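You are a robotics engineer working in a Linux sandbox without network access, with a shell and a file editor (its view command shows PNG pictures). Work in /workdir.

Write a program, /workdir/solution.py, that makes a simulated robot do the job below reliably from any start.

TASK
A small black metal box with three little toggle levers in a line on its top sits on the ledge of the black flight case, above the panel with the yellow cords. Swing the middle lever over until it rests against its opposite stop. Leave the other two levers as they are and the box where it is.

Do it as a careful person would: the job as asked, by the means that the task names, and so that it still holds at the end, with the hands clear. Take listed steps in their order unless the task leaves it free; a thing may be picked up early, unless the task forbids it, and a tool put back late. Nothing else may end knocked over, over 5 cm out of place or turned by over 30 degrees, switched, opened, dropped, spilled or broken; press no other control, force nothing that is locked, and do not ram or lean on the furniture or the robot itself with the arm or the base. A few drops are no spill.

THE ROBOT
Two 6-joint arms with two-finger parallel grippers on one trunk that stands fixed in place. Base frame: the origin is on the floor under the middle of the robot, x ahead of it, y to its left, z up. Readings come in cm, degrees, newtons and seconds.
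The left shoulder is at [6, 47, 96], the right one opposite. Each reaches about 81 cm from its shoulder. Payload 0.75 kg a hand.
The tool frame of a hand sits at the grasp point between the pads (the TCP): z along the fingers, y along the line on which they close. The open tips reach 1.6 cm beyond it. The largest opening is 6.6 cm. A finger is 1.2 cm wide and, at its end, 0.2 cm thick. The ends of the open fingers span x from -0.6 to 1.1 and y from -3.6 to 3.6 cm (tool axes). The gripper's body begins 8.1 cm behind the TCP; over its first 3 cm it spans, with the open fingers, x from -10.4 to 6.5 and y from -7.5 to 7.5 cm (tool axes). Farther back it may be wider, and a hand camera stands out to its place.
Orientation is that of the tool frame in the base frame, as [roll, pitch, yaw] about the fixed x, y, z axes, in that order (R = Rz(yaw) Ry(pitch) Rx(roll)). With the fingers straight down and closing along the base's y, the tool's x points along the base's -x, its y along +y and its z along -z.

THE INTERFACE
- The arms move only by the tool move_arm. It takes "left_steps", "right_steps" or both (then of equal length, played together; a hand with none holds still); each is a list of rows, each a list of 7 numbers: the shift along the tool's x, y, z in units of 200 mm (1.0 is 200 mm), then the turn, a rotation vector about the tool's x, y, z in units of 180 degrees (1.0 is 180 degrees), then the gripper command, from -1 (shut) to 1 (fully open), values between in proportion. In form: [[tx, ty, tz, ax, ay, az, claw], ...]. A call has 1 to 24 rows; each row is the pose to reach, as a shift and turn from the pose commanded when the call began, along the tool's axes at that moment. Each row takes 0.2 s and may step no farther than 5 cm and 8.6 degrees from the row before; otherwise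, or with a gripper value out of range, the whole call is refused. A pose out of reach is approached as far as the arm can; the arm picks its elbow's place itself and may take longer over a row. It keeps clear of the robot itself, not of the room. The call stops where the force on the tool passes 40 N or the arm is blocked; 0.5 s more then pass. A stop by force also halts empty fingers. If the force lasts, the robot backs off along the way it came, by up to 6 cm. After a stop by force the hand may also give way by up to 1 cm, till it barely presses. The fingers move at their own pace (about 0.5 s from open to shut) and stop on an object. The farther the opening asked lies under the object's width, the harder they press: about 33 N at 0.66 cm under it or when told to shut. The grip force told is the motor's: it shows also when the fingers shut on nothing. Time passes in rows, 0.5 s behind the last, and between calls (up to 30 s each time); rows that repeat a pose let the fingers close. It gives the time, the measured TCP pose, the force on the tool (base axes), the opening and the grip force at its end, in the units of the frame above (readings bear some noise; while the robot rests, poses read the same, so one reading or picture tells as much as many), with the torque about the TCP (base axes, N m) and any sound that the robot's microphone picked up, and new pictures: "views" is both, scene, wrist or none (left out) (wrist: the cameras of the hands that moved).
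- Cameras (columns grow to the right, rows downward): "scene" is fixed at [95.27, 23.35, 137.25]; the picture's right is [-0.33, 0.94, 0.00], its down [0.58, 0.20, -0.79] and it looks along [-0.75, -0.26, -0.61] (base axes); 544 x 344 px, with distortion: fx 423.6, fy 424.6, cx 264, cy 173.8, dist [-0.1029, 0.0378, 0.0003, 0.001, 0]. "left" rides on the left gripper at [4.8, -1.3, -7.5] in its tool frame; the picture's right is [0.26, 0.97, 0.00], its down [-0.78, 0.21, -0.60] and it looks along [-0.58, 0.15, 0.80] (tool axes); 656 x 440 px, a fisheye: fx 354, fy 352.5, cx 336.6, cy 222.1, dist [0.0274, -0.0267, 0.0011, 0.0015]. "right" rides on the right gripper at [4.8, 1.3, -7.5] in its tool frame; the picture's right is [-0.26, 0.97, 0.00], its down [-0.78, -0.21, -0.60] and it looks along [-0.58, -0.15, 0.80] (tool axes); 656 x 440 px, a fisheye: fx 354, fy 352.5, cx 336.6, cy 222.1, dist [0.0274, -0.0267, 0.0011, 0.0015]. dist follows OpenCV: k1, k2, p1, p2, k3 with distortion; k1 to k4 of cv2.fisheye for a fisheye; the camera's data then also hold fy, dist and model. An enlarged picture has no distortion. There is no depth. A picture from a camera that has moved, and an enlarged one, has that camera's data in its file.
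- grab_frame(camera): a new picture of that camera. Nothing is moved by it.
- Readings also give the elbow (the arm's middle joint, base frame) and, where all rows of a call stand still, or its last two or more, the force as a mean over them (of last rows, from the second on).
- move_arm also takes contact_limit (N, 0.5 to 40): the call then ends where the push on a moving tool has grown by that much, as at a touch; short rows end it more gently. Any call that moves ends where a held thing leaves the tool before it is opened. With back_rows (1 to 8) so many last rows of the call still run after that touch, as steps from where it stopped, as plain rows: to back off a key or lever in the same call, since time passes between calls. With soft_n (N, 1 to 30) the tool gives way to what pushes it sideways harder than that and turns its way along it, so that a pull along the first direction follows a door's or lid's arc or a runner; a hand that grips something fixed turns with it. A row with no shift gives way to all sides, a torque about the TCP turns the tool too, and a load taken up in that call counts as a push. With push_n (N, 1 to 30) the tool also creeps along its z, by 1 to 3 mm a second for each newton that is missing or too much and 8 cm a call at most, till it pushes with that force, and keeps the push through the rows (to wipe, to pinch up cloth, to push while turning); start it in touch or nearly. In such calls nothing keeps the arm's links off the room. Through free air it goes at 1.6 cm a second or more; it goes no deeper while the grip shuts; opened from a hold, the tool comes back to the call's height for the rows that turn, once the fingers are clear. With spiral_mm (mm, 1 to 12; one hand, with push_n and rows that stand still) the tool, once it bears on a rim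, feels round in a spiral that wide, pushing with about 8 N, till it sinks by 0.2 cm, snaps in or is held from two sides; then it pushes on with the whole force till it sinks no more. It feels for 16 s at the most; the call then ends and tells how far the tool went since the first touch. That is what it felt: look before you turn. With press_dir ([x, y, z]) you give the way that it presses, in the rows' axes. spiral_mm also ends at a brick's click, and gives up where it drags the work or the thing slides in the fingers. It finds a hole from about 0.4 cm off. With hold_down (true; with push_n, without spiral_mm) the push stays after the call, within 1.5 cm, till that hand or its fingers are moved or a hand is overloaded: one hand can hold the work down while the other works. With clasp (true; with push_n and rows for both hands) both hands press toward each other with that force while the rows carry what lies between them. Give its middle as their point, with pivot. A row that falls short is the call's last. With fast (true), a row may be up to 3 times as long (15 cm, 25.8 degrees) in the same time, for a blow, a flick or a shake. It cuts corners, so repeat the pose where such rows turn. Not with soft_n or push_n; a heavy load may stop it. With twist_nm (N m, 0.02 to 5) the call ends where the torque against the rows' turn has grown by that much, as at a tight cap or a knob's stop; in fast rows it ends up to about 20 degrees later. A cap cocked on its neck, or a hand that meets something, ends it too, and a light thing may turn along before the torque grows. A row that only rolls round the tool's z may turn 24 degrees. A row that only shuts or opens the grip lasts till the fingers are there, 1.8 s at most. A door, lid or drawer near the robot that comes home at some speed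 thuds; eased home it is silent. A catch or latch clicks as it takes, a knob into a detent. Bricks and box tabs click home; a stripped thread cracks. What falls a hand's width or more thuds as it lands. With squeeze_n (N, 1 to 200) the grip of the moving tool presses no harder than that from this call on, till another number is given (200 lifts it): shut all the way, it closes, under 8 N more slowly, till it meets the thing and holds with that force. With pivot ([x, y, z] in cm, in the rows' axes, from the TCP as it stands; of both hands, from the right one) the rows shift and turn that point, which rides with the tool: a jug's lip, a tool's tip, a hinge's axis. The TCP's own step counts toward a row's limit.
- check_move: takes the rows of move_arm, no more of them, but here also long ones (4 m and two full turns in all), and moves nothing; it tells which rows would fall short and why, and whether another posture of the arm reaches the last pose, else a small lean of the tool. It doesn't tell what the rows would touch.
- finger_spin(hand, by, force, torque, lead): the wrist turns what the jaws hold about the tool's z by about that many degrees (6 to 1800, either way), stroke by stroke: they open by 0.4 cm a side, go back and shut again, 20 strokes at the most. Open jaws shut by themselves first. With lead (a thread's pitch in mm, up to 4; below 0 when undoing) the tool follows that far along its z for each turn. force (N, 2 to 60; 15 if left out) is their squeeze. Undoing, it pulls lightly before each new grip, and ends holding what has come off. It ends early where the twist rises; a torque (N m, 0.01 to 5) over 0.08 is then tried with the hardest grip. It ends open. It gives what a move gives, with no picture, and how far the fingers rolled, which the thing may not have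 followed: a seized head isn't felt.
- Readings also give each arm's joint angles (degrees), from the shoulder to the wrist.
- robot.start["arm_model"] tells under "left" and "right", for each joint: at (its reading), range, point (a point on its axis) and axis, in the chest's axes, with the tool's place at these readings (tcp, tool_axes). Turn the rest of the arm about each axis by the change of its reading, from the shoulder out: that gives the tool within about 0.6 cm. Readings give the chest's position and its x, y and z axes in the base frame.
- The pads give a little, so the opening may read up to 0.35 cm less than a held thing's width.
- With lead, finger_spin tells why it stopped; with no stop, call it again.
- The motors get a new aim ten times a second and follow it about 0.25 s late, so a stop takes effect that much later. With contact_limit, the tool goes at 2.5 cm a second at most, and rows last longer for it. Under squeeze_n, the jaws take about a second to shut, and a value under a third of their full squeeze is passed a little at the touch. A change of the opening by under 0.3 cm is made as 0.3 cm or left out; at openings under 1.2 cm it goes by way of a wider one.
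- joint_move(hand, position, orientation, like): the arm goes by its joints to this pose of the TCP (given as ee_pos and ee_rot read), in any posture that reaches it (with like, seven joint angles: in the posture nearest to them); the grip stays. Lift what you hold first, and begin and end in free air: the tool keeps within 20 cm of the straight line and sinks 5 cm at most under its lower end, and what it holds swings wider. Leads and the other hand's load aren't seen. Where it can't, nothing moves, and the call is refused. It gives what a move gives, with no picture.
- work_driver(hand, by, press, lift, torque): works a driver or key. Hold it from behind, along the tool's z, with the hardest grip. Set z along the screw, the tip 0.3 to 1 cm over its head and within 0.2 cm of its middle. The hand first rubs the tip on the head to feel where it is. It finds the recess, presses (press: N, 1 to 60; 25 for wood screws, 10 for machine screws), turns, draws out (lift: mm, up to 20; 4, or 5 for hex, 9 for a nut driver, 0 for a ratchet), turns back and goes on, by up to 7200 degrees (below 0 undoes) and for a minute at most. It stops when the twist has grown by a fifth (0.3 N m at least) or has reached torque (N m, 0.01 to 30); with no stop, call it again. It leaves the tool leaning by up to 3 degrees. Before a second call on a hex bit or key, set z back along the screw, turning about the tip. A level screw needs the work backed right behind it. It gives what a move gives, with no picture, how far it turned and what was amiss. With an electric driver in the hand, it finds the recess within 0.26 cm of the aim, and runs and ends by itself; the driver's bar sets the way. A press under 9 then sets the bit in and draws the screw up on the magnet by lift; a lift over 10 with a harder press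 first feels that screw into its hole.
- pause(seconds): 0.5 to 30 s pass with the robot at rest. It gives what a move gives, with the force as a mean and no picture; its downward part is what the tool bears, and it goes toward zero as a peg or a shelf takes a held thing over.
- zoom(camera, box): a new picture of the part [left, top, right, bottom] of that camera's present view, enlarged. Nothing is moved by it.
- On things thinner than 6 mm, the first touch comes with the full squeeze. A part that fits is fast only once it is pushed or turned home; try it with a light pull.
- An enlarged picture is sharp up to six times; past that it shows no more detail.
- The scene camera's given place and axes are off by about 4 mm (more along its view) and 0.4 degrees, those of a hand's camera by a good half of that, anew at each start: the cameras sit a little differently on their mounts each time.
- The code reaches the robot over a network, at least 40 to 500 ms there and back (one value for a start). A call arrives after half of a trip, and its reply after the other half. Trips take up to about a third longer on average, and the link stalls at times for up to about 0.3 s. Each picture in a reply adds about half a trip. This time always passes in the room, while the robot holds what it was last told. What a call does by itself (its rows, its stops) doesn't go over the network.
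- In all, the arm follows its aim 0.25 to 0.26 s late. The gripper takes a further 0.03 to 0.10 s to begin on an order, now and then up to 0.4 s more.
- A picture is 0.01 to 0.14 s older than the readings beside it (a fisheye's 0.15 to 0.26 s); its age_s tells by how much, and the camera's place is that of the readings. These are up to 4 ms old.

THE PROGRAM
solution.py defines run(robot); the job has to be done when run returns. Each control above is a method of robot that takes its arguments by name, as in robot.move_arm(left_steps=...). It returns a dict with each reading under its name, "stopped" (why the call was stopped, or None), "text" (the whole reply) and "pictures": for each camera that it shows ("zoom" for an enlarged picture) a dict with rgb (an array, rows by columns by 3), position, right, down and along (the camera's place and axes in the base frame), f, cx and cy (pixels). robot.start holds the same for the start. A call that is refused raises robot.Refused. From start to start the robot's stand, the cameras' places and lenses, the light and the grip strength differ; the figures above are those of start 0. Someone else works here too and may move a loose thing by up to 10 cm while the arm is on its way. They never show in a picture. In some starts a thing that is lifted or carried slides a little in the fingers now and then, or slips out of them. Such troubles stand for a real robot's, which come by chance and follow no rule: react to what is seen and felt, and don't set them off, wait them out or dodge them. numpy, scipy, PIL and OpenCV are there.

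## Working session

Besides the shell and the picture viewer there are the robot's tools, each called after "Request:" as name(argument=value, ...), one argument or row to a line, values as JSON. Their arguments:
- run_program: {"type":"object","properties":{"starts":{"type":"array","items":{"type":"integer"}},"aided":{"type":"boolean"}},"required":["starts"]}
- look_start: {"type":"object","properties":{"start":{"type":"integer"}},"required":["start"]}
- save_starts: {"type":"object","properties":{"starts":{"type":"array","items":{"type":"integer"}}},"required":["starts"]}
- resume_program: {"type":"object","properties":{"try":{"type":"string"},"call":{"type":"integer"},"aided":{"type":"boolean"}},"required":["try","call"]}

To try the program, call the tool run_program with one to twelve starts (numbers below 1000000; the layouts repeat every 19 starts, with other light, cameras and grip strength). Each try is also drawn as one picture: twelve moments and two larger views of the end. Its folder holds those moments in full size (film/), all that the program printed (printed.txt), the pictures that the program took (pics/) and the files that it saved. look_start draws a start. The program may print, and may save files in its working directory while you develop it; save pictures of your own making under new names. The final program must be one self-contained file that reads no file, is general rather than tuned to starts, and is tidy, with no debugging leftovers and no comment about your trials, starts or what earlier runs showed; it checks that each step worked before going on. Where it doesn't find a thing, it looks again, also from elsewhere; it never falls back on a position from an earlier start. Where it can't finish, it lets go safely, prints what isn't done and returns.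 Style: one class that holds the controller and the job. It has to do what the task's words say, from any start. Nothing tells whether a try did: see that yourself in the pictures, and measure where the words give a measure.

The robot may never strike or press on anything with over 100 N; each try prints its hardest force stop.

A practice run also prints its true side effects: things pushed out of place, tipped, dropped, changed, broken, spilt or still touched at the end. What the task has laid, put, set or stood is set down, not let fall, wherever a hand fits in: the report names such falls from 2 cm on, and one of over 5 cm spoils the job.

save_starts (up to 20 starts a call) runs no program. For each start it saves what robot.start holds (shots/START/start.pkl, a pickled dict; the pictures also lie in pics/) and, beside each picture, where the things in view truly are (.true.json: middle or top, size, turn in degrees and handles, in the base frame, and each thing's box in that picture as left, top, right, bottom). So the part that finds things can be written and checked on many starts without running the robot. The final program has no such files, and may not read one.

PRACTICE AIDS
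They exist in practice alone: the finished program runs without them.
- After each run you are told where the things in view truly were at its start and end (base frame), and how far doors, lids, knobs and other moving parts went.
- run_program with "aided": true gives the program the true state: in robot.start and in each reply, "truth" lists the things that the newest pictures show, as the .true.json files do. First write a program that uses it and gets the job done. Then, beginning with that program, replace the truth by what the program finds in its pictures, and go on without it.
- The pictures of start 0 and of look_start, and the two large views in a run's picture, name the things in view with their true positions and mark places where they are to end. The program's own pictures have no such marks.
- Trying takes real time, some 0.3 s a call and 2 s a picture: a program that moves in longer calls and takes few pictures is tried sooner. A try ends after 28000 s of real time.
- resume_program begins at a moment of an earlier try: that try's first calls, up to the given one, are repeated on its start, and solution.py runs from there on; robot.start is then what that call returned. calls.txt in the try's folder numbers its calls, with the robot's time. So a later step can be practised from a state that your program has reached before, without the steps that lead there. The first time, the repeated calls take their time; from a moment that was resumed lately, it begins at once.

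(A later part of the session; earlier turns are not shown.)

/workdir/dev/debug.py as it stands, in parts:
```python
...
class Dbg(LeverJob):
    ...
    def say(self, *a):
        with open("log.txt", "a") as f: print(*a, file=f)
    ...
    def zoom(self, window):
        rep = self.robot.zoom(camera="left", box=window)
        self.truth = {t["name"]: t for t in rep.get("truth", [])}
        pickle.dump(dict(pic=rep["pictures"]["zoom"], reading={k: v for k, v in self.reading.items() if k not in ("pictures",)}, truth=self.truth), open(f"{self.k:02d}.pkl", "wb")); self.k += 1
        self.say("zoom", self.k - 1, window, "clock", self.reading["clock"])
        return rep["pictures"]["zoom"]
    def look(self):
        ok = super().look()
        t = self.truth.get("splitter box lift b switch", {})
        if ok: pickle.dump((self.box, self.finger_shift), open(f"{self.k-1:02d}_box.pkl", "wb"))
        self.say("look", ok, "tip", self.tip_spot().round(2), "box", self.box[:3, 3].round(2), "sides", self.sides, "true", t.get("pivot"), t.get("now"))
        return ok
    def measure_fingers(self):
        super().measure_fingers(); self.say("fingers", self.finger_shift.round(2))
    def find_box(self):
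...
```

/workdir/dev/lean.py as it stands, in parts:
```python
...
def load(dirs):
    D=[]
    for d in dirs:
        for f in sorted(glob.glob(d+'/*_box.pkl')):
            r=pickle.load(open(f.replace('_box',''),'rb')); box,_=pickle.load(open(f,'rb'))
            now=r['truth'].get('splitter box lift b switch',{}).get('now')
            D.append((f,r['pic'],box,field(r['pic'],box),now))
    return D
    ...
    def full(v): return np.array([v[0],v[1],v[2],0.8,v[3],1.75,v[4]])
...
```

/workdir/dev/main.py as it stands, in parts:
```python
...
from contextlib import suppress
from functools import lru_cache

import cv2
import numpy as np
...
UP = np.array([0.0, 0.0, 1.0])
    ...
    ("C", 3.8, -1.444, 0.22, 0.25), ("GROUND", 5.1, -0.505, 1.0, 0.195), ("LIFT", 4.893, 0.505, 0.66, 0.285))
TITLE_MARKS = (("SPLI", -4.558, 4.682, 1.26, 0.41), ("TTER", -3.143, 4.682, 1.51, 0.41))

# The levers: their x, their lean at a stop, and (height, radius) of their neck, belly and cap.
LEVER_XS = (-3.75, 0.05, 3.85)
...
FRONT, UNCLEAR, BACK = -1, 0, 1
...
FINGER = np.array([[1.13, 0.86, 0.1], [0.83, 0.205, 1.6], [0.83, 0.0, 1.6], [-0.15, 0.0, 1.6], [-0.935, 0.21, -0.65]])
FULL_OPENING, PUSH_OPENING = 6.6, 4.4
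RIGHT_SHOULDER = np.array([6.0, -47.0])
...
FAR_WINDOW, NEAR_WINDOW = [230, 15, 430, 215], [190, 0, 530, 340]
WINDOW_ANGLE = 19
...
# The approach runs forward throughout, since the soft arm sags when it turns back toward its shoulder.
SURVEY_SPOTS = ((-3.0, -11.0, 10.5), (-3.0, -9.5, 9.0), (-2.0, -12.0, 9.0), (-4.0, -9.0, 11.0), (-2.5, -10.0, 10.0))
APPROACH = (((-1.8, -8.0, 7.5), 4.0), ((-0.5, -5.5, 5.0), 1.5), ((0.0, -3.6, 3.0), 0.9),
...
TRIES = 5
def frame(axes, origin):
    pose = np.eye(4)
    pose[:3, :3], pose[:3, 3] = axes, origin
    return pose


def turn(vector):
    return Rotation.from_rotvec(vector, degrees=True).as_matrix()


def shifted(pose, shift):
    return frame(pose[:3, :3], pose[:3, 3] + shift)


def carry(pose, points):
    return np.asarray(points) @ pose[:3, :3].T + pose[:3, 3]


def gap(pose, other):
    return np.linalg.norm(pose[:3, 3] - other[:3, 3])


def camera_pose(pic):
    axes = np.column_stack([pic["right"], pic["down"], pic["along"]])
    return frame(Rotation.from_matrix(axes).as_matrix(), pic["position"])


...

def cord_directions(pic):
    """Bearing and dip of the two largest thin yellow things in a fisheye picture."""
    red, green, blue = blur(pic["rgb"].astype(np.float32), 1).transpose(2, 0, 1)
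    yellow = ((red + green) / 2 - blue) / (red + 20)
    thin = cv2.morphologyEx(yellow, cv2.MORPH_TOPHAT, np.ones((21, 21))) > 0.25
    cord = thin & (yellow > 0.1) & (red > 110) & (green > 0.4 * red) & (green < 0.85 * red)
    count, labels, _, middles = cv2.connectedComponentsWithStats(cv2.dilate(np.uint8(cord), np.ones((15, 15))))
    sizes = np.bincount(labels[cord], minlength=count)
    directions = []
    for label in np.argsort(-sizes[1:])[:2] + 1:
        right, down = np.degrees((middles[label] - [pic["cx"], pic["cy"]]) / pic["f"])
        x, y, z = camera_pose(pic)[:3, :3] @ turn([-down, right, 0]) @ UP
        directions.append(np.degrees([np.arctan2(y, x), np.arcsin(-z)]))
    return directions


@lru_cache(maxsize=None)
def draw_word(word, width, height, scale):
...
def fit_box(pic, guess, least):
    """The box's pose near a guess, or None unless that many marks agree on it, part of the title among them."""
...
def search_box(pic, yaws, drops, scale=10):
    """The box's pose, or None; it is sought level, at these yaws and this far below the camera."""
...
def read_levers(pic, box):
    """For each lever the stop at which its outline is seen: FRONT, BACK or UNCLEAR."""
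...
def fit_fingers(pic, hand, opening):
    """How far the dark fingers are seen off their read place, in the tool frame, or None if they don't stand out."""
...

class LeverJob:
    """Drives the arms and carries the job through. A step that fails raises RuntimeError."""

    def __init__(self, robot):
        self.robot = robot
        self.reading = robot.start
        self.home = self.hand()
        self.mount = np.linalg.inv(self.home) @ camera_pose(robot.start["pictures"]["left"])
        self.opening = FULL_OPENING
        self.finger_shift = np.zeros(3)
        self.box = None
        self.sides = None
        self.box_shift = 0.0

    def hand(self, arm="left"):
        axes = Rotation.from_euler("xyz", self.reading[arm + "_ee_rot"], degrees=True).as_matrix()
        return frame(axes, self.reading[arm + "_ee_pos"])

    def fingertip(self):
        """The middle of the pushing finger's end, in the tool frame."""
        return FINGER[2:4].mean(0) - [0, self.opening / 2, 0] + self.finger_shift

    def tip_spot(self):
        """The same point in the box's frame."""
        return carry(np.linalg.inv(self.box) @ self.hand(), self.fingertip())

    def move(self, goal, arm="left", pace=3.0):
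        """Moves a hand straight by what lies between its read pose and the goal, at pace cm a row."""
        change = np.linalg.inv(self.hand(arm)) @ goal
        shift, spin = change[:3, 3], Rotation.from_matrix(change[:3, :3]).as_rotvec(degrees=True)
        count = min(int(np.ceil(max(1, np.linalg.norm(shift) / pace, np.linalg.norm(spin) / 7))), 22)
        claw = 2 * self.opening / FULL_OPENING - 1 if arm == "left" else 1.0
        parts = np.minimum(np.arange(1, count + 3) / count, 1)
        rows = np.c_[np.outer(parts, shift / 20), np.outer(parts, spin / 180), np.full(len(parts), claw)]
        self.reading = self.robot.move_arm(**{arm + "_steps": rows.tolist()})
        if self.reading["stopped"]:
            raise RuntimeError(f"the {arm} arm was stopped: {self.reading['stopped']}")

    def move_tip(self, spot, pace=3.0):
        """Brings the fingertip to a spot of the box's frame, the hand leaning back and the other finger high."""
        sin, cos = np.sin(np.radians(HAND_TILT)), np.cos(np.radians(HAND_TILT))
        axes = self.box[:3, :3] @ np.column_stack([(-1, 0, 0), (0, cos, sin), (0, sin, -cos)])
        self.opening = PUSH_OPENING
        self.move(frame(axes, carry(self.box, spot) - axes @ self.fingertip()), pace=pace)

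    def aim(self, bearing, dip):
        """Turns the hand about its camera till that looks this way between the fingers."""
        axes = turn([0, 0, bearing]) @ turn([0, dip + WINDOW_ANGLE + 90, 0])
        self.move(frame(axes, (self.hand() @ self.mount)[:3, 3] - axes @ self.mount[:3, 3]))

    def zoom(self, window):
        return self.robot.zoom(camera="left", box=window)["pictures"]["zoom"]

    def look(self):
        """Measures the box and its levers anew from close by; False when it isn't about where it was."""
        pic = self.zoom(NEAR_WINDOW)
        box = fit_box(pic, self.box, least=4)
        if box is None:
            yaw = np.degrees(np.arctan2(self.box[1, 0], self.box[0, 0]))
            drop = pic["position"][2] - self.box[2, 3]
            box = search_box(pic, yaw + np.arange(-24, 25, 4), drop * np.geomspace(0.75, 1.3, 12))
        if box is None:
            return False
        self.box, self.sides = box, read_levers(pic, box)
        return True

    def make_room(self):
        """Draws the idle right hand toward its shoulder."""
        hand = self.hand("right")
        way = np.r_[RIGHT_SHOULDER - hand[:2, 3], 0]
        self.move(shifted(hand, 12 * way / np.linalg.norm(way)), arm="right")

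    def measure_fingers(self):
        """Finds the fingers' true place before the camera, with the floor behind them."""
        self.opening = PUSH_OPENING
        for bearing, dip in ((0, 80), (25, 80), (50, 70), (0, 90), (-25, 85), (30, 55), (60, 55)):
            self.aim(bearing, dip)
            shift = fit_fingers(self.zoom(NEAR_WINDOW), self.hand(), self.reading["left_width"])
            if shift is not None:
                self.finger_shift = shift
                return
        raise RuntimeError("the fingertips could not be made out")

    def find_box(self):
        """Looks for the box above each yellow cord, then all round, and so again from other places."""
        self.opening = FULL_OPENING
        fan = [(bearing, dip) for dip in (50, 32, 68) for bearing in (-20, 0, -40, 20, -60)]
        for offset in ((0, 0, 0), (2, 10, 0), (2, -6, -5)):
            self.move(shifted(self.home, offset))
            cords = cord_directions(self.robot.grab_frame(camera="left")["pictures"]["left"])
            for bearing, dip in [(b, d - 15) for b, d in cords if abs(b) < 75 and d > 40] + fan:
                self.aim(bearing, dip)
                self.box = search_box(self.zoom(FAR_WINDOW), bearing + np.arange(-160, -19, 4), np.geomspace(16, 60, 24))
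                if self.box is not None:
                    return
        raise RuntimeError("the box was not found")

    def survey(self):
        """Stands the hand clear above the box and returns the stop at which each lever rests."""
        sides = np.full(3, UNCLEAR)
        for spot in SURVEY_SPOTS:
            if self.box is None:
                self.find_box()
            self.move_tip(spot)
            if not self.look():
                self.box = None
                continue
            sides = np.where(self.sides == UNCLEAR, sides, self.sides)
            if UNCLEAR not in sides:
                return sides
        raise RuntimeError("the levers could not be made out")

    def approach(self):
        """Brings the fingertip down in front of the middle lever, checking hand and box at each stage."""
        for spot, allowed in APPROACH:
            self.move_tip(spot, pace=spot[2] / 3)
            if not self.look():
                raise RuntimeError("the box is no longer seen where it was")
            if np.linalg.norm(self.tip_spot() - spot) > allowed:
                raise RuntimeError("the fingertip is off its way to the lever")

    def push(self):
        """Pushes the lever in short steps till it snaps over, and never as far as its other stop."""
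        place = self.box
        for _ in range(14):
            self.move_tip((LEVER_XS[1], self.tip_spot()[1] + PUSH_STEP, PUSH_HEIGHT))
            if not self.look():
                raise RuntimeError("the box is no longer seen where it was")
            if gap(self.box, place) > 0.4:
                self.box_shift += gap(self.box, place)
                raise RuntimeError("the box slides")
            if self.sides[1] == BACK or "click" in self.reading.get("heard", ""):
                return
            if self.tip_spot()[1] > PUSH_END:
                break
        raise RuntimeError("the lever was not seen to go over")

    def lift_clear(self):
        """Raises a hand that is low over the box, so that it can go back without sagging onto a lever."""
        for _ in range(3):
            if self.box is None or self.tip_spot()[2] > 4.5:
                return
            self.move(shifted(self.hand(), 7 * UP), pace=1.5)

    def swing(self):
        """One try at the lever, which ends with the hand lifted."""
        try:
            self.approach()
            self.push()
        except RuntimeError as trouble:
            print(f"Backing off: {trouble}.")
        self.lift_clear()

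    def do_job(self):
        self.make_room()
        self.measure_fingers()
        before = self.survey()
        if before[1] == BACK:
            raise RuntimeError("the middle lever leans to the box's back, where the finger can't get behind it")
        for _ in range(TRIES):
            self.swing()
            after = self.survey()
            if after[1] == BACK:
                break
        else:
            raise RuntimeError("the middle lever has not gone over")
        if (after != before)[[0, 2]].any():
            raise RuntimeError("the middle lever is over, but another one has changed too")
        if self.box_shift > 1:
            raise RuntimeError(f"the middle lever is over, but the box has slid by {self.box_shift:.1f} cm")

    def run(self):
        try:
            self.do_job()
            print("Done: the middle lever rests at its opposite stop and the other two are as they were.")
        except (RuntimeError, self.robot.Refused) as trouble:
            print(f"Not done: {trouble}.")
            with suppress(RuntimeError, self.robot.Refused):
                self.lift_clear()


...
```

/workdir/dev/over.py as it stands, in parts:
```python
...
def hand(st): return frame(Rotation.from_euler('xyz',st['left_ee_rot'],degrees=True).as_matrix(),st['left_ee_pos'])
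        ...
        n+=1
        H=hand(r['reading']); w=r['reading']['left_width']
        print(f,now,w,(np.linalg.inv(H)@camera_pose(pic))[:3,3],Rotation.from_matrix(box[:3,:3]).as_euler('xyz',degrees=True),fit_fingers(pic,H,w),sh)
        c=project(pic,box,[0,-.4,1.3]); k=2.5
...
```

View /workdir/pics/m.png

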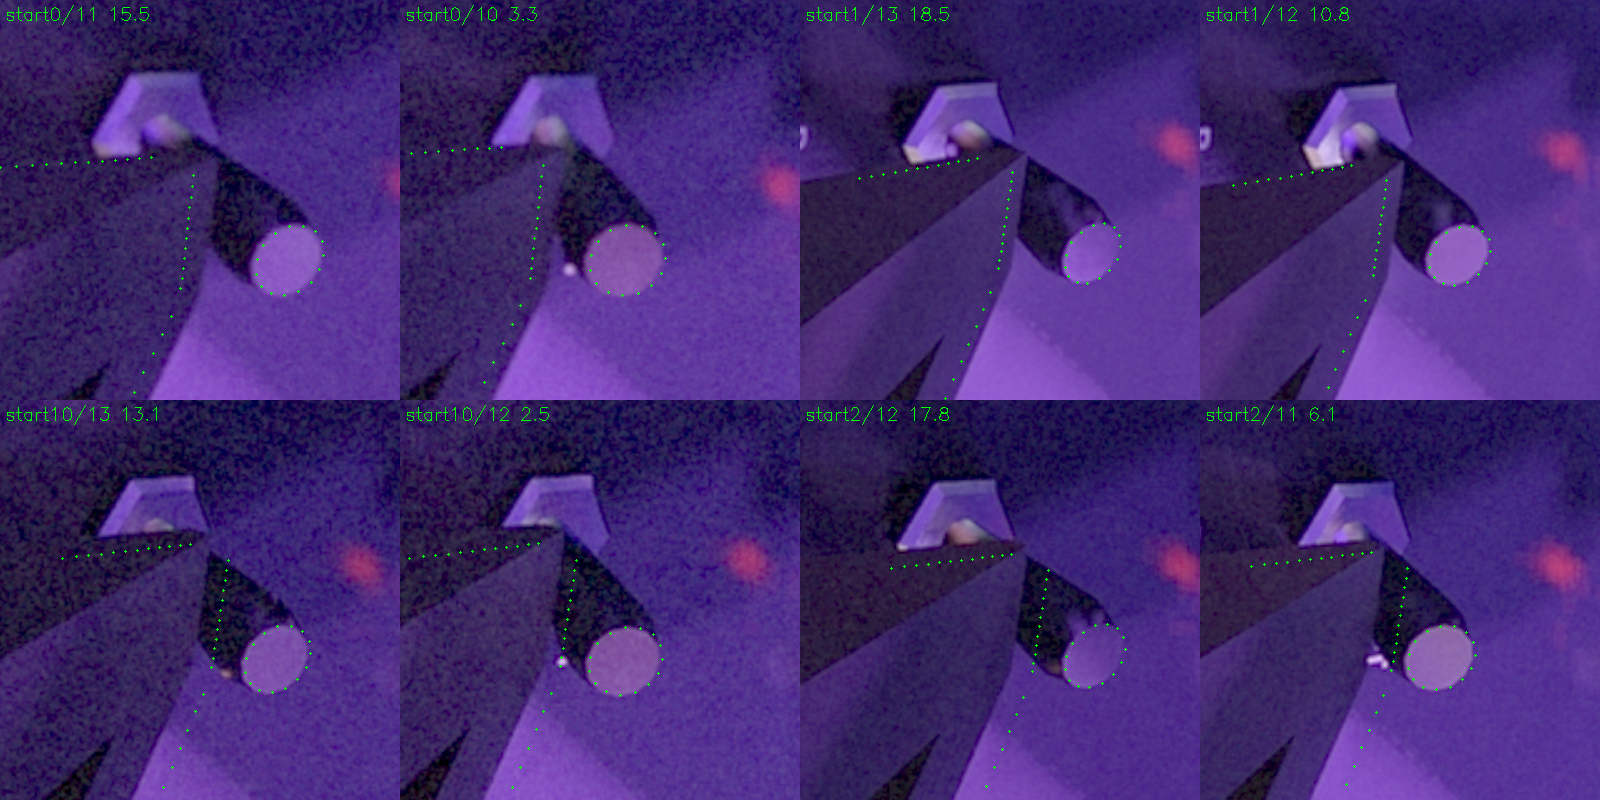

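```bash
cd /workdir; python - <<'E'
s=open('dev/over.py').read()
s=s.replace("H=hand(r['reading']); w=","r0=pickle.load(open(d+'/00.pkl','rb')); H=camera_pose(pic)@np.linalg.inv(camera_pose(r0['pic']))@hand(r0['reading']); w=")
s=s.replace("print(f,now,w,","tip=carry(np.linalg.inv(box)@H,np.array([.34,-w/2,1.6])+sh); t=np.radians(now-22); print(tip,'d %.2f'%(-tip[1]*np.cos(t)+tip[2]*np.sin(t)),f,now,w,")
open('dev/over2.py','w').write(s)
E
python dev/over2.py runs/007_* | cut -c1-80
```

```text
[ 0.06 -0.53  1.61] d 0.35 runs/007_start0/11_box.pkl 15.5 4.4 [ 4.72 -1.34 -7.4
[ 0.05 -0.86  1.43] d 0.35 runs/007_start0/10_box.pkl 3.3 4.42 [ 4.72 -1.34 -7.4
[-0.03 -0.42  1.56] d 0.33 runs/007_start1/13_box.pkl 18.5 4.42 [ 4.72 -1.33 -7.
[ 0.   -0.66  1.59] d 0.34 runs/007_start1/12_box.pkl 10.8 4.42 [ 4.72 -1.33 -7.
[-0.1  -0.57  1.52] d 0.33 runs/007_start10/13_box.pkl 13.1 4.41 [ 4.75 -1.23 -7
[-0.05 -0.79  1.28] d 0.32 runs/007_start10/12_box.pkl 2.5 4.41 [ 4.75 -1.23 -7.
[-0.04 -0.43  1.56] d 0.31 runs/007_start2/12_box.pkl 17.8 4.41 [ 4.76 -1.17 -7.
[-0.03 -0.76  1.47] d 0.33 runs/007_start2/11_box.pkl 6.1 4.42 [ 4.76 -1.17 -7.4
```

View /workdir/pics/m.png

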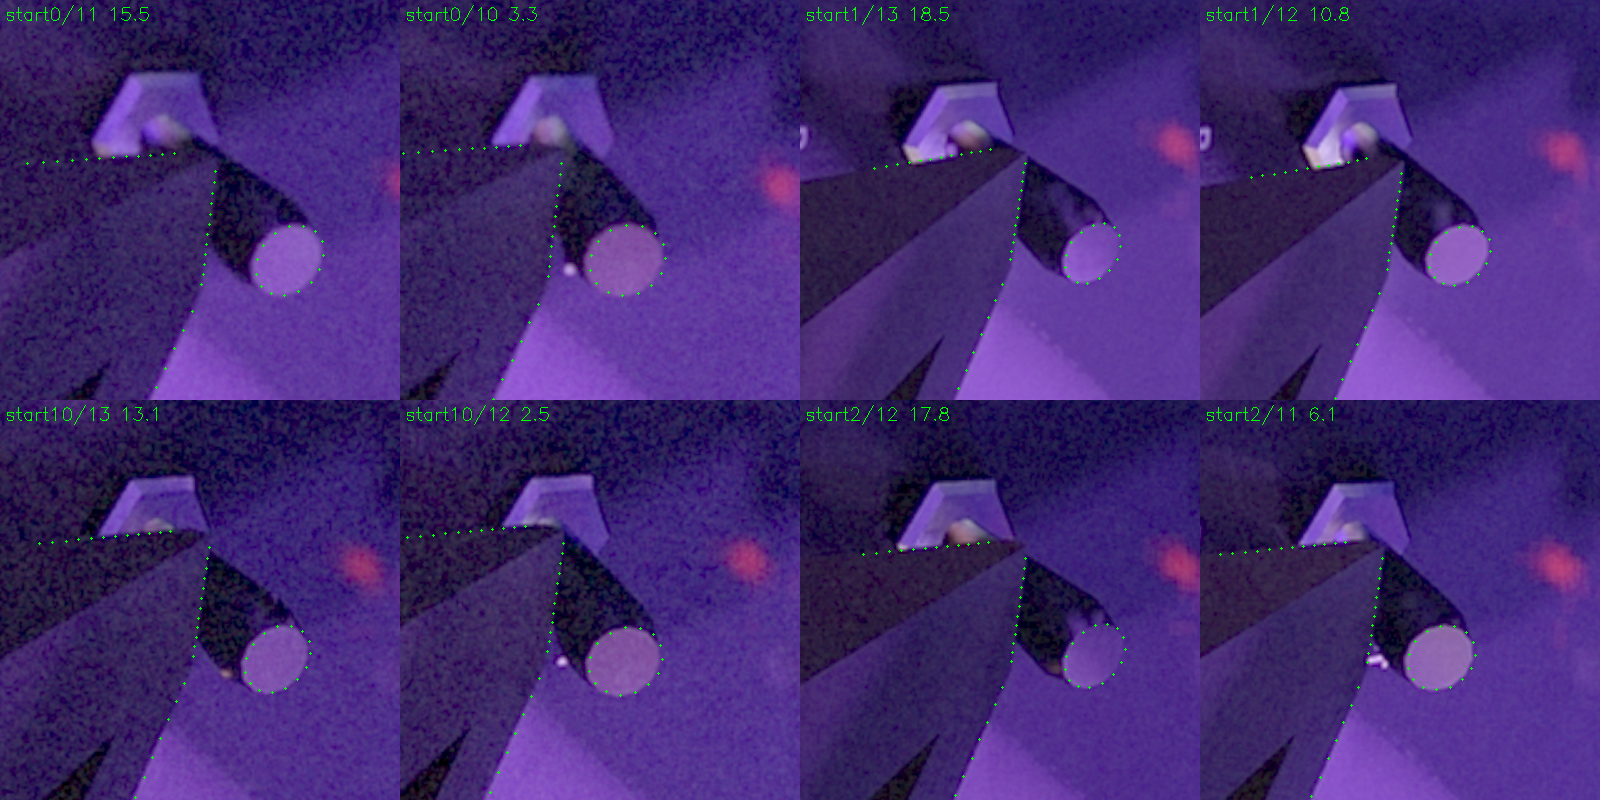

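```bash
cd /workdir; python - <<'E'
import re
s=open('dev/main.py').read()
def rep(a,b):
    global s
    assert s.count(a)==1,(s.count(a),a)
    s=s.replace(a,b)
# drop the cord cue
i=s.index('def cord_directions'); j=s.index('@lru_cache(maxsize')
s=s[:i]+s[j:]
i=s.index('class LeverJob'); 
s=s[:i]+'''class LeverJob:
    """Drives the arms and carries the job through. A step that fails raises RuntimeError."""

    def __init__(self, robot):
        self.robot = robot
        self.reading = robot.start
        self.fisheye = robot.start["pictures"]["left"]
        self.home = self.hand()
        self.mount = np.linalg.inv(self.home) @ camera_pose(self.fisheye)
        self.opening = FULL_OPENING
        self.tip = None  # the middle of the pushing finger's end, in the camera's frame
        self.box = None
        self.sides = None
        self.slid = 0.0

    def hand(self, arm="left"):
        axes = Rotation.from_euler("xyz", self.reading[arm + "_ee_rot"], degrees=True).as_matrix()
        return frame(axes, self.reading[arm + "_ee_pos"])

    def camera(self):
        return self.hand() @ self.mount

    def tip_spot(self):
        """Where the fingertip is in the box's frame."""
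        return carry(np.linalg.inv(self.box) @ self.camera(), self.tip)

    def move(self, goal, arm="left", pace=3.0):
        """Moves a hand straight by what lies between its read pose and the goal, at about pace cm a row."""
        change = np.linalg.inv(self.hand(arm)) @ goal
        shift, spin = change[:3, 3], Rotation.from_matrix(change[:3, :3]).as_rotvec(degrees=True)
        count = min(int(np.ceil(max(1, np.linalg.norm(shift) / pace, np.linalg.norm(spin) / 7))), 22)
        claw = 2 * self.opening / FULL_OPENING - 1 if arm == "left" else 1.0
        parts = np.minimum(np.arange(1, count + 3) / count, 1)
        rows = np.c_[np.outer(parts, shift / 20), np.outer(parts, spin / 180), np.full(len(parts), claw)]
        self.reading = self.robot.move_arm(**{arm + "_steps": rows.tolist()})
        if self.reading["stopped"]:
            raise RuntimeError(f"the {arm} arm was stopped ({self.reading['stopped']})")

    def move_tip(self, spot, pace=3.0):
        """Brings the fingertip to a spot of the box's frame, with the other finger ahead of it and higher."""
        sin, cos = np.sin(np.radians(HAND_TILT)), np.cos(np.radians(HAND_TILT))
        axes = self.box[:3, :3] @ np.column_stack([(-1, 0, 0), (0, cos, sin), (0, sin, -cos)])
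        self.opening = PUSH_OPENING
        self.move(frame(axes, carry(self.box, spot) - axes @ carry(self.mount, self.tip)), pace=pace)

    def aim(self, bearing, dip):
        """Turns the hand about its camera till that looks this way between the fingers."""
        axes = turn([0, 0, bearing]) @ turn([0, dip + WINDOW_ANGLE + 90, 0])
        self.move(frame(axes, self.camera()[:3, 3] - axes @ self.mount[:3, 3]))

    def zoom(self, window):
        """An enlarged picture. The camera's place on the hand is taken anew, as it reads a little unevenly."""
        pic = self.robot.zoom(camera="left", box=window)["pictures"]["zoom"]
        self.mount = np.linalg.inv(self.hand()) @ camera_pose(pic)
        return pic

    def box_window(self):
        """The square of the hand camera's picture that holds the box's levers and print."""
        rays = carry(np.linalg.inv(self.camera()) @ self.box, BOX_VIEW)
        radii = np.hypot(rays[:, :1], rays[:, 1:2])
        pixels = self.fisheye["f"] * np.arctan2(radii, rays[:, 2:]) * rays[:, :2] / radii
        size = np.array(self.fisheye["rgb"].shape[1::-1])
        pixels = np.clip(pixels + [self.fisheye["cx"], self.fisheye["cy"]], 0, size)
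        half = int(np.clip(np.ptp(pixels, axis=0).max() / 2, 60, 190))
        middle = np.clip((pixels.min(0) + pixels.max(0)) / 2, half, size - half).astype(int)
        return np.r_[middle - half, middle + half].tolist()

    def look(self):
        """Measures the box and its levers anew from close by; False when the box is not in sight."""
        for _ in range(2):
            pic = self.zoom(self.box_window())
            box = fit_box(pic, self.box, least=4)
            if box is not None:
                self.box, self.sides = box, read_levers(pic, box)
                return True
            yaw = np.degrees(np.arctan2(self.box[1, 0], self.box[0, 0]))
            drop = self.camera()[2, 3] - self.box[2, 3]
            box = search_box(self.zoom(NEAR_WINDOW), yaw + np.arange(-24, 25, 4), drop * np.geomspace(0.75, 1.3, 12))
            if box is None:
                break
            self.box = box
        return False

    def make_room(self):
        """Draws the idle right hand toward its shoulder."""
        hand = self.hand("right")
        way = np.r_[RIGHT_SHOULDER - hand[:2, 3], 0]
        self.move(shifted(hand, 12 * way / np.linalg.norm(way)), arm="right")

    def measure_fingers(self):
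        """Finds the fingertip's true place before the camera, with the floor behind the fingers."""
        self.opening = PUSH_OPENING
        for bearing, dip in ((0, 80), (25, 80), (50, 70), (0, 90), (-25, 85), (30, 55), (60, 55)):
            self.aim(bearing, dip)
            pic, opening = self.zoom(NEAR_WINDOW), self.reading["left_width"]
            shift = fit_fingers(pic, self.hand(), opening)
            if shift is not None:
                self.tip = carry(np.linalg.inv(self.mount), FINGER[2:4].mean(0) - [0, opening / 2, 0] + shift)
                return
        raise RuntimeError("the fingertips could not be made out")

    def find_box(self):
        """Sweeps the camera over all that lies ahead, and so again from other places, till it sees the box."""
        self.opening = FULL_OPENING
        for offset in ((0, 0, 0), (2, 10, 0), (2, -6, -5)):
            self.move(shifted(self.home, offset))
            for dip, bearing in product((48, 33, 63), (-20, 0, -40, 20, -60, 40)):
                self.aim(bearing, dip)
                yaws = bearing - 90 + np.arange(-72, 73, 4)
                self.box = search_box(self.zoom(FAR_WINDOW), yaws, np.geomspace(16, 60, 24))
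                if self.box is not None:
                    return
        raise RuntimeError("the box was not found")

    def survey(self):
        """Stands the hand clear above the box and returns the stop at which each lever rests."""
        sides = np.full(3, UNCLEAR)
        for spot in SURVEY_SPOTS:
            if self.box is None:
                self.find_box()
            self.move_tip(spot)
            if not self.look():
                self.box = None
                continue
            sides = np.where(self.sides == UNCLEAR, sides, self.sides)
            if UNCLEAR not in sides:
                return sides
        raise RuntimeError("the levers could not be made out")

    def approach(self):
        """Brings the fingertip down in front of the middle lever, checking hand and box at each stage."""
        for spot, allowed in APPROACH:
            self.move_tip(spot, pace=spot[2] / 3)
            if not self.look():
                raise RuntimeError("the box is no longer seen where it was")
            if np.linalg.norm(self.tip_spot() - spot) > allowed:
                raise RuntimeError("the fingertip is off its way to the lever")

    def push(self):
        """Pushes the lever in short steps till it snaps over, and never as far as its other stop."""
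        place = self.box
        for _ in range(14):
            depth = self.tip_spot()[1] + PUSH_STEP
            self.move_tip((LEVER_XS[1], depth, np.interp(depth, *PUSH_LINE)))
            if not self.look():
                raise RuntimeError("the box is no longer seen where it was")
            if gap(self.box, place) > 0.4:
                self.slid += gap(self.box, place)
                raise RuntimeError("the box slides")
            if self.sides[1] == BACK or "click" in self.reading.get("heard", ""):
                return
            if self.tip_spot()[1] > PUSH_END:
                break
        raise RuntimeError("the lever was not seen to go over")

    def lift_clear(self):
        """Raises a hand that is low over the box, so that it can go back without sagging onto a lever."""
        for _ in range(3):
            if self.box is None or self.tip_spot()[2] > 4.5:
                return
            self.move(shifted(self.hand(), 7 * UP), pace=1.5)

    def swing(self):
        """One try at the lever, which ends with the hand lifted."""
        try:
            self.approach()
            self.push()
        except RuntimeError as trouble:
            print(f"Backing off: {trouble}.")
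        self.lift_clear()

    def do_job(self):
        self.make_room()
        self.measure_fingers()
        before = self.survey()
        if before[1] == BACK:
            raise RuntimeError("the middle lever leans to the box's back, where the finger can't get behind it")
        for _ in range(TRIES):
            self.swing()
            after = self.survey()
            if after[1] == BACK:
                break
        else:
            raise RuntimeError("the middle lever has not gone over")
        if (after != before)[[0, 2]].any():
            raise RuntimeError("the middle lever is over, but another one has changed too")
        if self.slid > 1:
            raise RuntimeError(f"the middle lever is over, but the box has slid by {self.slid:.1f} cm")

    def run(self):
        try:
            self.do_job()
            print("Done: the middle lever rests at its opposite stop and the other two are as they were.")
        except (RuntimeError, self.robot.Refused) as trouble:
            print(f"Not done: {trouble}.")
            with suppress(RuntimeError, self.robot.Refused):
                self.lift_clear()


def run(robot):
    LeverJob(robot).run()
'''
rep('from functools import lru_cache\n','from functools import lru_cache\nfrom itertools import product\n')
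rep('''("TTER", -3.143, 4.682, 1.51, 0.41))
''','''("TTER", -3.143, 4.682, 1.51, 0.41))
BOX_VIEW = ((-5.5, -2, 0), (6, -2, 0), (6, 1.5, 0), (4, 0, 2.5), (-5.5, 5.3, 0))
''')
i=s.index('SURVEY_SPOTS ='); j=s.index('TRIES =')
s=s[:i]+'''SURVEY_SPOTS = ((-3.0, -10.0, 10.5), (-2.5, -8.0, 8.0), (-2.0, -11.0, 9.0), (-3.5, -8.5, 10.0), (-2.0, -7.5, 7.0))
APPROACH = (((-1.8, -7.5, 7.2), 4.0), ((-0.5, -5.3, 4.9), 1.5), ((0.0, -3.6, 3.0), 0.9),
            ((0.05, -2.4, 2.0), 0.6), ((0.05, -1.5, 1.7), 0.4))
# The push keeps near the lever's top, where it takes too little force to slide the box: its ys and their heights.
PUSH_LINE = ((-1.0, -0.4), (1.7, 1.85))
PUSH_STEP, PUSH_END = 0.25, -0.15
HAND_TILT = 41
'''+s[j:]
open('dev/main.py','w').write(s)
d=open('dev/debug.py').read()
d=d.replace('''        return rep["pictures"]["zoom"]''','''        if rep.get("heard"): self.say("zoom heard", rep["heard"])
        self.mount = np.linalg.inv(self.hand()) @ camera_pose(rep["pictures"]["zoom"])
        return rep["pictures"]["zoom"]''').replace('(self.box, self.finger_shift)','(self.box, self.tip)').replace('self.finger_shift.round(2)','self.tip.round(2)')
open('dev/debug.py','w').write(d)
E
cat dev/main.py dev/debug.py > solution.py; python -c "import solution"
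```

```text
(no output)
```

Request:
run_program(
  starts=[0,10,5,3],
  aided=true,
)

```text
start 0: the program ran to its end; ended at 43 s after 33 calls; force stops 0; side effects: none; picture: runs/008_start0/film.png
truly, at the start (base frame, cm): splitter box lift b switch middle [58.3, 4.3, 79.9], turned to -0.0 degrees (shut 0.0, open 44.0); valve compressor power switch middle [60.6, -3.3, 102.8], turned to 44.0 degrees (shut 0.0, open 44.0); headphone amp power switch middle [61.0, -3.0, 93.7], turned to 44.0 degrees (shut 0.0, open 44.0); splitter box lift c switch middle [55.6, 1.6, 79.9], turned to -0.0 degrees (shut 0.0, open 44.0); valve compressor bypass switch middle [65.2, 1.3, 101.8], turned to -0.0 degrees (shut 0.0, open 44.0); equaliser power switch middle [61.0, -3.0, 80.5], turned to 44.0 degrees (shut 0.0, open 44.0); splitter cord middle [53.0, -4.3, 68.8]; splitter box middle [59.1, 3.2, 76.8], turned -135.0 degrees; splitter box lift a switch middle [61.0, 7.0, 79.8], turned to -0.0 degrees (shut 0.0, open 44.0); valve compressor make up knob middle [70.8, 6.3, 102.3], turned to -0.0 degrees (shut 0.0, open 270.0); yellow link cord middle [72.8, -31.3, 101.9]; equaliser treble knob middle [68.0, 3.5, 80.8], turned to 135.0 degrees (shut 0.0, open 270.0)
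truly, at the end (base frame, cm): splitter box lift b switch middle [59.0, 3.6, 79.9], turned to 43.9 degrees (shut 0.0, open 44.0); splitter box lift a switch middle [61.0, 7.0, 79.8], turned to -0.0 degrees (shut 0.0, open 44.0); splitter box lift c switch middle [55.6, 1.6, 79.9], turned to -0.0 degrees (shut 0.0, open 44.0); valve compressor bypass switch middle [65.2, 1.3, 101.8], turned to -0.0 degrees (shut 0.0, open 44.0); splitter box middle [59.1, 3.2, 76.8], turned -135.0 degrees; valve compressor power switch middle [60.6, -3.3, 102.8], turned to 44.0 degrees (shut 0.0, open 44.0); equaliser treble knob middle [68.0, 3.5, 80.8], turned to 135.0 degrees (shut 0.0, open 270.0); valve compressor make up knob middle [70.8, 6.3, 102.3], turned to -0.0 degrees (shut 0.0, open 270.0); equaliser power switch middle [61.0, -3.0, 80.5], turned to 44.0 degrees (shut 0.0, open 44.0); headphone amp source knob middle [75.4, 10.9, 92.6], turned to -0.0 degrees (shut 0.0, open 120.0); equaliser high mid knob middle [74.0, 9.5, 80.8], turned to 135.0 degrees (shut 0.0, open 270.0); valve compressor attack knob middle [76.1, 11.6, 102.3], turned to -0.0 degrees (shut 0.0, open 270.0); yellow patch cord plug middle [54.1, 9.5, 67.5], turned -135.0 degrees; headphone amp level knob middle [81.0, 16.5, 92.6], turned to -0.0 degrees (shut 0.0, open 270.0); equaliser low mid knob middle [80.0, 15.5, 80.8], turned to 135.0 degrees (shut 0.0, open 270.0); yellow patch cord plug middle [54.1, 9.5, 63.8], turned -135.0 degrees
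truly, parts that move: splitter box lift b switch turns from 0 (shut) to 44 (open) degrees: -0 at the start, -0 to 43.9 on the way, 43.9 at the end; valve compressor power switch turns from 0 (shut) to 44 (open) degrees: 44 at the start, 44 to 44 on the way, 44 at the end; headphone amp power switch turns from 0 (shut) to 44 (open) degrees: 44 at the start, 44 to 44 on the way, 44 at the end; splitter box lift c switch turns from 0 (shut) to 44 (open) degrees: -0 at the start, -0 to -0 on the way, -0 at the end; valve compressor bypass switch turns from 0 (shut) to 44 (open) degrees: -0 at the start, -0 to -0 on the way, -0 at the end; equaliser power switch turns from 0 (shut) to 44 (open) degrees: 44 at the start, 44 to 44 on the way, 44 at the end; splitter box lift a switch turns from 0 (shut) to 44 (open) degrees: -0 at the start, -0 to -0 on the way, -0 at the end; valve compressor make up knob turns from 0 (shut) to 270 (open) degrees: -0 at the start, -0 to -0 on the way, -0 at the end
Done: the middle lever rests at its opposite stop and the other two are as they were.
pics 16 Fmax 27

start 10: the program ran to its end; ended at 55 s after 39 calls; force stops 0; side effects: none; picture: runs/008_start10/film.png
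truly, at the start (base frame, cm): splitter box lift b switch middle [51.2, -2.8, 79.9], turned to -0.0 degrees (shut 0.0, open 44.0); valve compressor power switch middle [53.5, -10.4, 102.8], turned to 44.0 degrees (shut 0.0, open 44.0); headphone amp power switch middle [53.9, -10.1, 93.7], turned to 44.0 degrees (shut 0.0, open 44.0); valve compressor bypass switch middle [58.1, -5.8, 101.8], turned to -0.0 degrees (shut 0.0, open 44.0); splitter box lift c switch middle [48.5, -5.5, 79.9], turned to -0.0 degrees (shut 0.0, open 44.0); equaliser power switch middle [53.9, -10.1, 80.5], turned to 44.0 degrees (shut 0.0, open 44.0); splitter box middle [52.0, -3.9, 76.8], turned -135.0 degrees; valve compressor make up knob middle [63.7, -0.8, 102.3], turned to -0.0 degrees (shut 0.0, open 270.0); splitter box lift a switch middle [53.9, -0.1, 79.8], turned to -0.0 degrees (shut 0.0, open 44.0); valve compressor attack knob middle [69.0, 4.5, 102.3], turned to -0.0 degrees (shut 0.0, open 270.0); splitter cord middle [45.9, -11.4, 68.8]; headphone amp source knob middle [68.3, 3.8, 92.6], turned to -0.0 degrees (shut 0.0, open 120.0); equaliser treble knob middle [60.9, -3.6, 80.8], turned to 135.0 degrees (shut 0.0, open 270.0); valve compressor ratio knob middle [74.0, 9.5, 102.3], turned to -0.0 degrees (shut 0.0, open 120.0); yellow patch cord plug middle [47.1, 2.4, 67.5], turned -135.0 degrees; headphone amp level knob middle [74.0, 9.5, 92.6], turned to -0.0 degrees (shut 0.0, open 270.0)
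truly, at the end (base frame, cm): splitter box lift b switch middle [52.0, -3.6, 79.9], turned to 43.9 degrees (shut 0.0, open 44.0); splitter box lift a switch middle [53.9, -0.1, 79.8], turned to -0.0 degrees (shut 0.0, open 44.0); splitter box lift c switch middle [48.6, -5.5, 79.9], turned to -0.0 degrees (shut 0.0, open 44.0); headphone amp power switch middle [53.9, -10.1, 93.7], turned to 44.0 degrees (shut 0.0, open 44.0); valve compressor bypass switch middle [58.1, -5.8, 101.8], turned to -0.0 degrees (shut 0.0, open 44.0); splitter box middle [52.0, -3.9, 76.8], turned -135.0 degrees; valve compressor power switch middle [53.5, -10.4, 102.8], turned to 44.0 degrees (shut 0.0, open 44.0); equaliser treble knob middle [60.9, -3.6, 80.8], turned to 135.0 degrees (shut 0.0, open 270.0); valve compressor make up knob middle [63.7, -0.8, 102.3], turned to -0.0 degrees (shut 0.0, open 270.0); equaliser power switch middle [53.9, -10.1, 80.5], turned to 44.0 degrees (shut 0.0, open 44.0); headphone amp source knob middle [68.3, 3.8, 92.6], turned to -0.0 degrees (shut 0.0, open 120.0); equaliser high mid knob middle [66.9, 2.4, 80.8], turned to 135.0 degrees (shut 0.0, open 270.0); valve compressor attack knob middle [69.0, 4.5, 102.3], turned to -0.0 degrees (shut 0.0, open 270.0); yellow patch cord plug middle [47.1, 2.4, 67.5], turned -135.0 degrees; headphone amp level knob middle [74.0, 9.5, 92.6], turned to -0.0 degrees (shut 0.0, open 270.0); yellow patch cord plug middle [47.1, 2.4, 63.8], turned -135.0 degrees
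truly, parts that move: splitter box lift b switch turns from 0 (shut) to 44 (open) degrees: -0 at the start, -0 to 43.9 on the way, 43.9 at the end; valve compressor power switch turns from 0 (shut) to 44 (open) degrees: 44 at the start, 44 to 44 on the way, 44 at the end; headphone amp power switch turns from 0 (shut) to 44 (open) degrees: 44 at the start, 44 to 44 on the way, 44 at the end; valve compressor bypass switch turns from 0 (shut) to 44 (open) degrees: -0 at the start, -0 to -0 on the way, -0 at the end; splitter box lift c switch turns from 0 (shut) to 44 (open) degrees: -0 at the start, -0 to -0 on the way, -0 at the end; equaliser power switch turns from 0 (shut) to 44 (open) degrees: 44 at the start, 44 to 44 on the way, 44 at the end; valve compressor make up knob turns from 0 (shut) to 270 (open) degrees: -0 at the start, -0 to -0 on the way, -0 at the end; splitter box lift a switch turns from 0 (shut) to 44 (open) degrees: -0 at the start, -0 to -0 on the way, -0 at the end
Done: the middle lever rests at its opposite stop and the other two are as they were.
pics 19 Fmax 25

start 5: the program ran to its end; ended at 49 s after 39 calls; force stops 0; side effects: none; picture: runs/008_start5/film.png
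truly, at the start (base frame, cm): splitter box lift b switch middle [54.8, 0.8, 79.9], turned to -0.0 degrees (shut 0.0, open 44.0); valve compressor power switch middle [57.1, -6.9, 102.8], turned to 44.0 degrees (shut 0.0, open 44.0); headphone amp power switch middle [57.4, -6.5, 93.7], turned to 44.0 degrees (shut 0.0, open 44.0); valve compressor bypass switch middle [61.7, -2.3, 101.8], turned to -0.0 degrees (shut 0.0, open 44.0); splitter box lift c switch middle [52.1, -1.9, 79.9], turned to -0.0 degrees (shut 0.0, open 44.0); equaliser power switch middle [57.4, -6.5, 80.5], turned to 44.0 degrees (shut 0.0, open 44.0); splitter box middle [55.5, -0.3, 76.8], turned -135.0 degrees; valve compressor make up knob middle [67.2, 2.8, 102.3], turned to -0.0 degrees (shut 0.0, open 270.0); splitter cord middle [49.4, -7.8, 68.8]; equaliser treble knob middle [64.4, -0.1, 80.8], turned to 135.0 degrees (shut 0.0, open 270.0); valve compressor attack knob middle [72.5, 8.1, 102.3], turned to -0.0 degrees (shut 0.0, open 270.0); headphone amp source knob middle [71.8, 7.4, 92.6], turned to -0.0 degrees (shut 0.0, open 120.0); yellow patch cord plug middle [50.6, 6.0, 67.5], turned -135.0 degrees; valve compressor ratio knob middle [77.5, 13.0, 102.3], turned to -0.0 degrees (shut 0.0, open 120.0); equaliser high mid knob middle [70.4, 5.9, 80.8], turned to 135.0 degrees (shut 0.0, open 270.0); headphone amp level knob middle [77.5, 13.0, 92.6], turned to -0.0 degrees (shut 0.0, open 270.0)
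truly, at the end (base frame, cm): splitter box lift b switch middle [55.5, 0.0, 79.9], turned to 43.9 degrees (shut 0.0, open 44.0); splitter box lift a switch middle [57.4, 3.4, 79.8], turned to -0.0 degrees (shut 0.0, open 44.0); splitter box lift c switch middle [52.1, -1.9, 79.9], turned to -0.0 degrees (shut 0.0, open 44.0); headphone amp power switch middle [57.4, -6.5, 93.7], turned to 44.0 degrees (shut 0.0, open 44.0); splitter box middle [55.5, -0.4, 76.8], turned -135.0 degrees; valve compressor bypass switch middle [61.7, -2.3, 101.8], turned to -0.0 degrees (shut 0.0, open 44.0); valve compressor power switch middle [57.1, -6.9, 102.8], turned to 44.0 degrees (shut 0.0, open 44.0); equaliser treble knob middle [64.4, -0.1, 80.8], turned to 135.0 degrees (shut 0.0, open 270.0); equaliser power switch middle [57.4, -6.5, 80.5], turned to 44.0 degrees (shut 0.0, open 44.0); valve compressor make up knob middle [67.2, 2.8, 102.3], turned to -0.0 degrees (shut 0.0, open 270.0); headphone amp source knob middle [71.8, 7.4, 92.6], turned to -0.0 degrees (shut 0.0, open 120.0); equaliser high mid knob middle [70.4, 5.9, 80.8], turned to 135.0 degrees (shut 0.0, open 270.0); valve compressor attack knob middle [72.5, 8.1, 102.3], turned to -0.0 degrees (shut 0.0, open 270.0); yellow patch cord plug middle [50.6, 6.0, 67.5], turned -135.0 degrees; headphone amp level knob middle [77.5, 13.0, 92.6], turned to -0.0 degrees (shut 0.0, open 270.0); yellow patch cord plug middle [50.6, 6.0, 63.8], turned -135.0 degrees
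truly, parts that move: splitter box lift b switch turns from 0 (shut) to 44 (open) degrees: -0 at the start, -0 to 43.9 on the way, 43.9 at the end; valve compressor power switch turns from 0 (shut) to 44 (open) degrees: 44 at the start, 44 to 44 on the way, 44 at the end; headphone amp power switch turns from 0 (shut) to 44 (open) degrees: 44 at the start, 44 to 44 on the way, 44 at the end; valve compressor bypass switch turns from 0 (shut) to 44 (open) degrees: -0 at the start, -0 to -0 on the way, -0 at the end; splitter box lift c switch turns from 0 (shut) to 44 (open) degrees: -0 at the start, -0 to -0 on the way, -0 at the end; equaliser power switch turns from 0 (shut) to 44 (open) degrees: 44 at the start, 44 to 44 on the way, 44 at the end; valve compressor make up knob turns from 0 (shut) to 270 (open) degrees: -0 at the start, -0 to -0 on the way, -0 at the end; equaliser treble knob turns from 0 (shut) to 270 (open) degrees: 135 at the start, 135 to 135 on the way, 135 at the end
Done: the middle lever rests at its opposite stop and the other two are as they were.
pics 20 Fmax 27

start 3: the program ran to its end; ended at 40 s after 33 calls; force stops 0; side effects: none; picture: runs/008_start3/film.png
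truly, at the start (base frame, cm): valve compressor power switch middle [60.6, -3.3, 102.8], turned to 44.0 degrees (shut 0.0, open 44.0); headphone amp power switch middle [61.0, -3.0, 93.7], turned to 44.0 degrees (shut 0.0, open 44.0); valve compressor bypass switch middle [65.2, 1.3, 101.8], turned to -0.0 degrees (shut 0.0, open 44.0); splitter box middle [59.1, 3.2, 76.8], turned -135.0 degrees; valve compressor make up knob middle [70.8, 6.3, 102.3], turned to -0.0 degrees (shut 0.0, open 270.0); splitter cord middle [53.0, -4.3, 68.8]
truly, at the end (base frame, cm): splitter box lift b switch middle [59.0, 3.6, 79.9], turned to 43.9 degrees (shut 0.0, open 44.0); splitter box lift a switch middle [61.0, 7.0, 79.8], turned to -0.0 degrees (shut 0.0, open 44.0); splitter box lift c switch middle [55.6, 1.6, 79.9], turned to -0.0 degrees (shut 0.0, open 44.0); headphone amp power switch middle [61.0, -3.0, 93.7], turned to 44.0 degrees (shut 0.0, open 44.0); valve compressor bypass switch middle [65.2, 1.3, 101.8], turned to -0.0 degrees (shut 0.0, open 44.0); splitter box middle [59.1, 3.2, 76.8], turned -135.0 degrees; valve compressor power switch middle [60.6, -3.3, 102.8], turned to 44.0 degrees (shut 0.0, open 44.0); equaliser treble knob middle [68.0, 3.5, 80.8], turned to 135.0 degrees (shut 0.0, open 270.0); valve compressor make up knob middle [70.8, 6.3, 102.3], turned to -0.0 degrees (shut 0.0, open 270.0); equaliser power switch middle [61.0, -3.0, 80.5], turned to 44.0 degrees (shut 0.0, open 44.0); headphone amp source knob middle [75.4, 10.9, 92.6], turned to -0.0 degrees (shut 0.0, open 120.0); equaliser high mid knob middle [74.0, 9.5, 80.8], turned to 135.0 degrees (shut 0.0, open 270.0); valve compressor attack knob middle [76.1, 11.6, 102.3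], turned to -0.0 degrees (shut 0.0, open 270.0); yellow patch cord plug middle [54.1, 9.5, 67.5], turned -135.0 degrees; headphone amp level knob middle [81.0, 16.5, 92.6], turned to -0.0 degrees (shut 0.0, open 270.0); yellow patch cord plug middle [54.1, 9.5, 63.8], turned -135.0 degrees
truly, parts that move: valve compressor power switch turns from 0 (shut) to 44 (open) degrees: 44 at the start, 44 to 44 on the way, 44 at the end; headphone amp power switch turns from 0 (shut) to 44 (open) degrees: 44 at the start, 44 to 44 on the way, 44 at the end; valve compressor bypass switch turns from 0 (shut) to 44 (open) degrees: -0 at the start, -0 to -0 on the way, -0 at the end; valve compressor make up knob turns from 0 (shut) to 270 (open) degrees: -0 at the start, -0 to -0 on the way, -0 at the end; valve compressor attack knob turns from 0 (shut) to 270 (open) degrees: -0 at the start, -0 to -0 on the way, -0 at the end; splitter box lift b switch turns from 0 (shut) to 44 (open) degrees: -0 at the start, -0 to 43.9 on the way, 43.9 at the end; splitter box lift c switch turns from 0 (shut) to 44 (open) degrees: -0 at the start, -0 to -0 on the way, -0 at the end; splitter box lift a switch turns from 0 (shut) to 44 (open) degrees: -0 at the start, -0 to -0 on the way, -0 at the end
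Done: the middle lever rests at its opposite stop and the other two are as they were.
pics 16 Fmax 27
```

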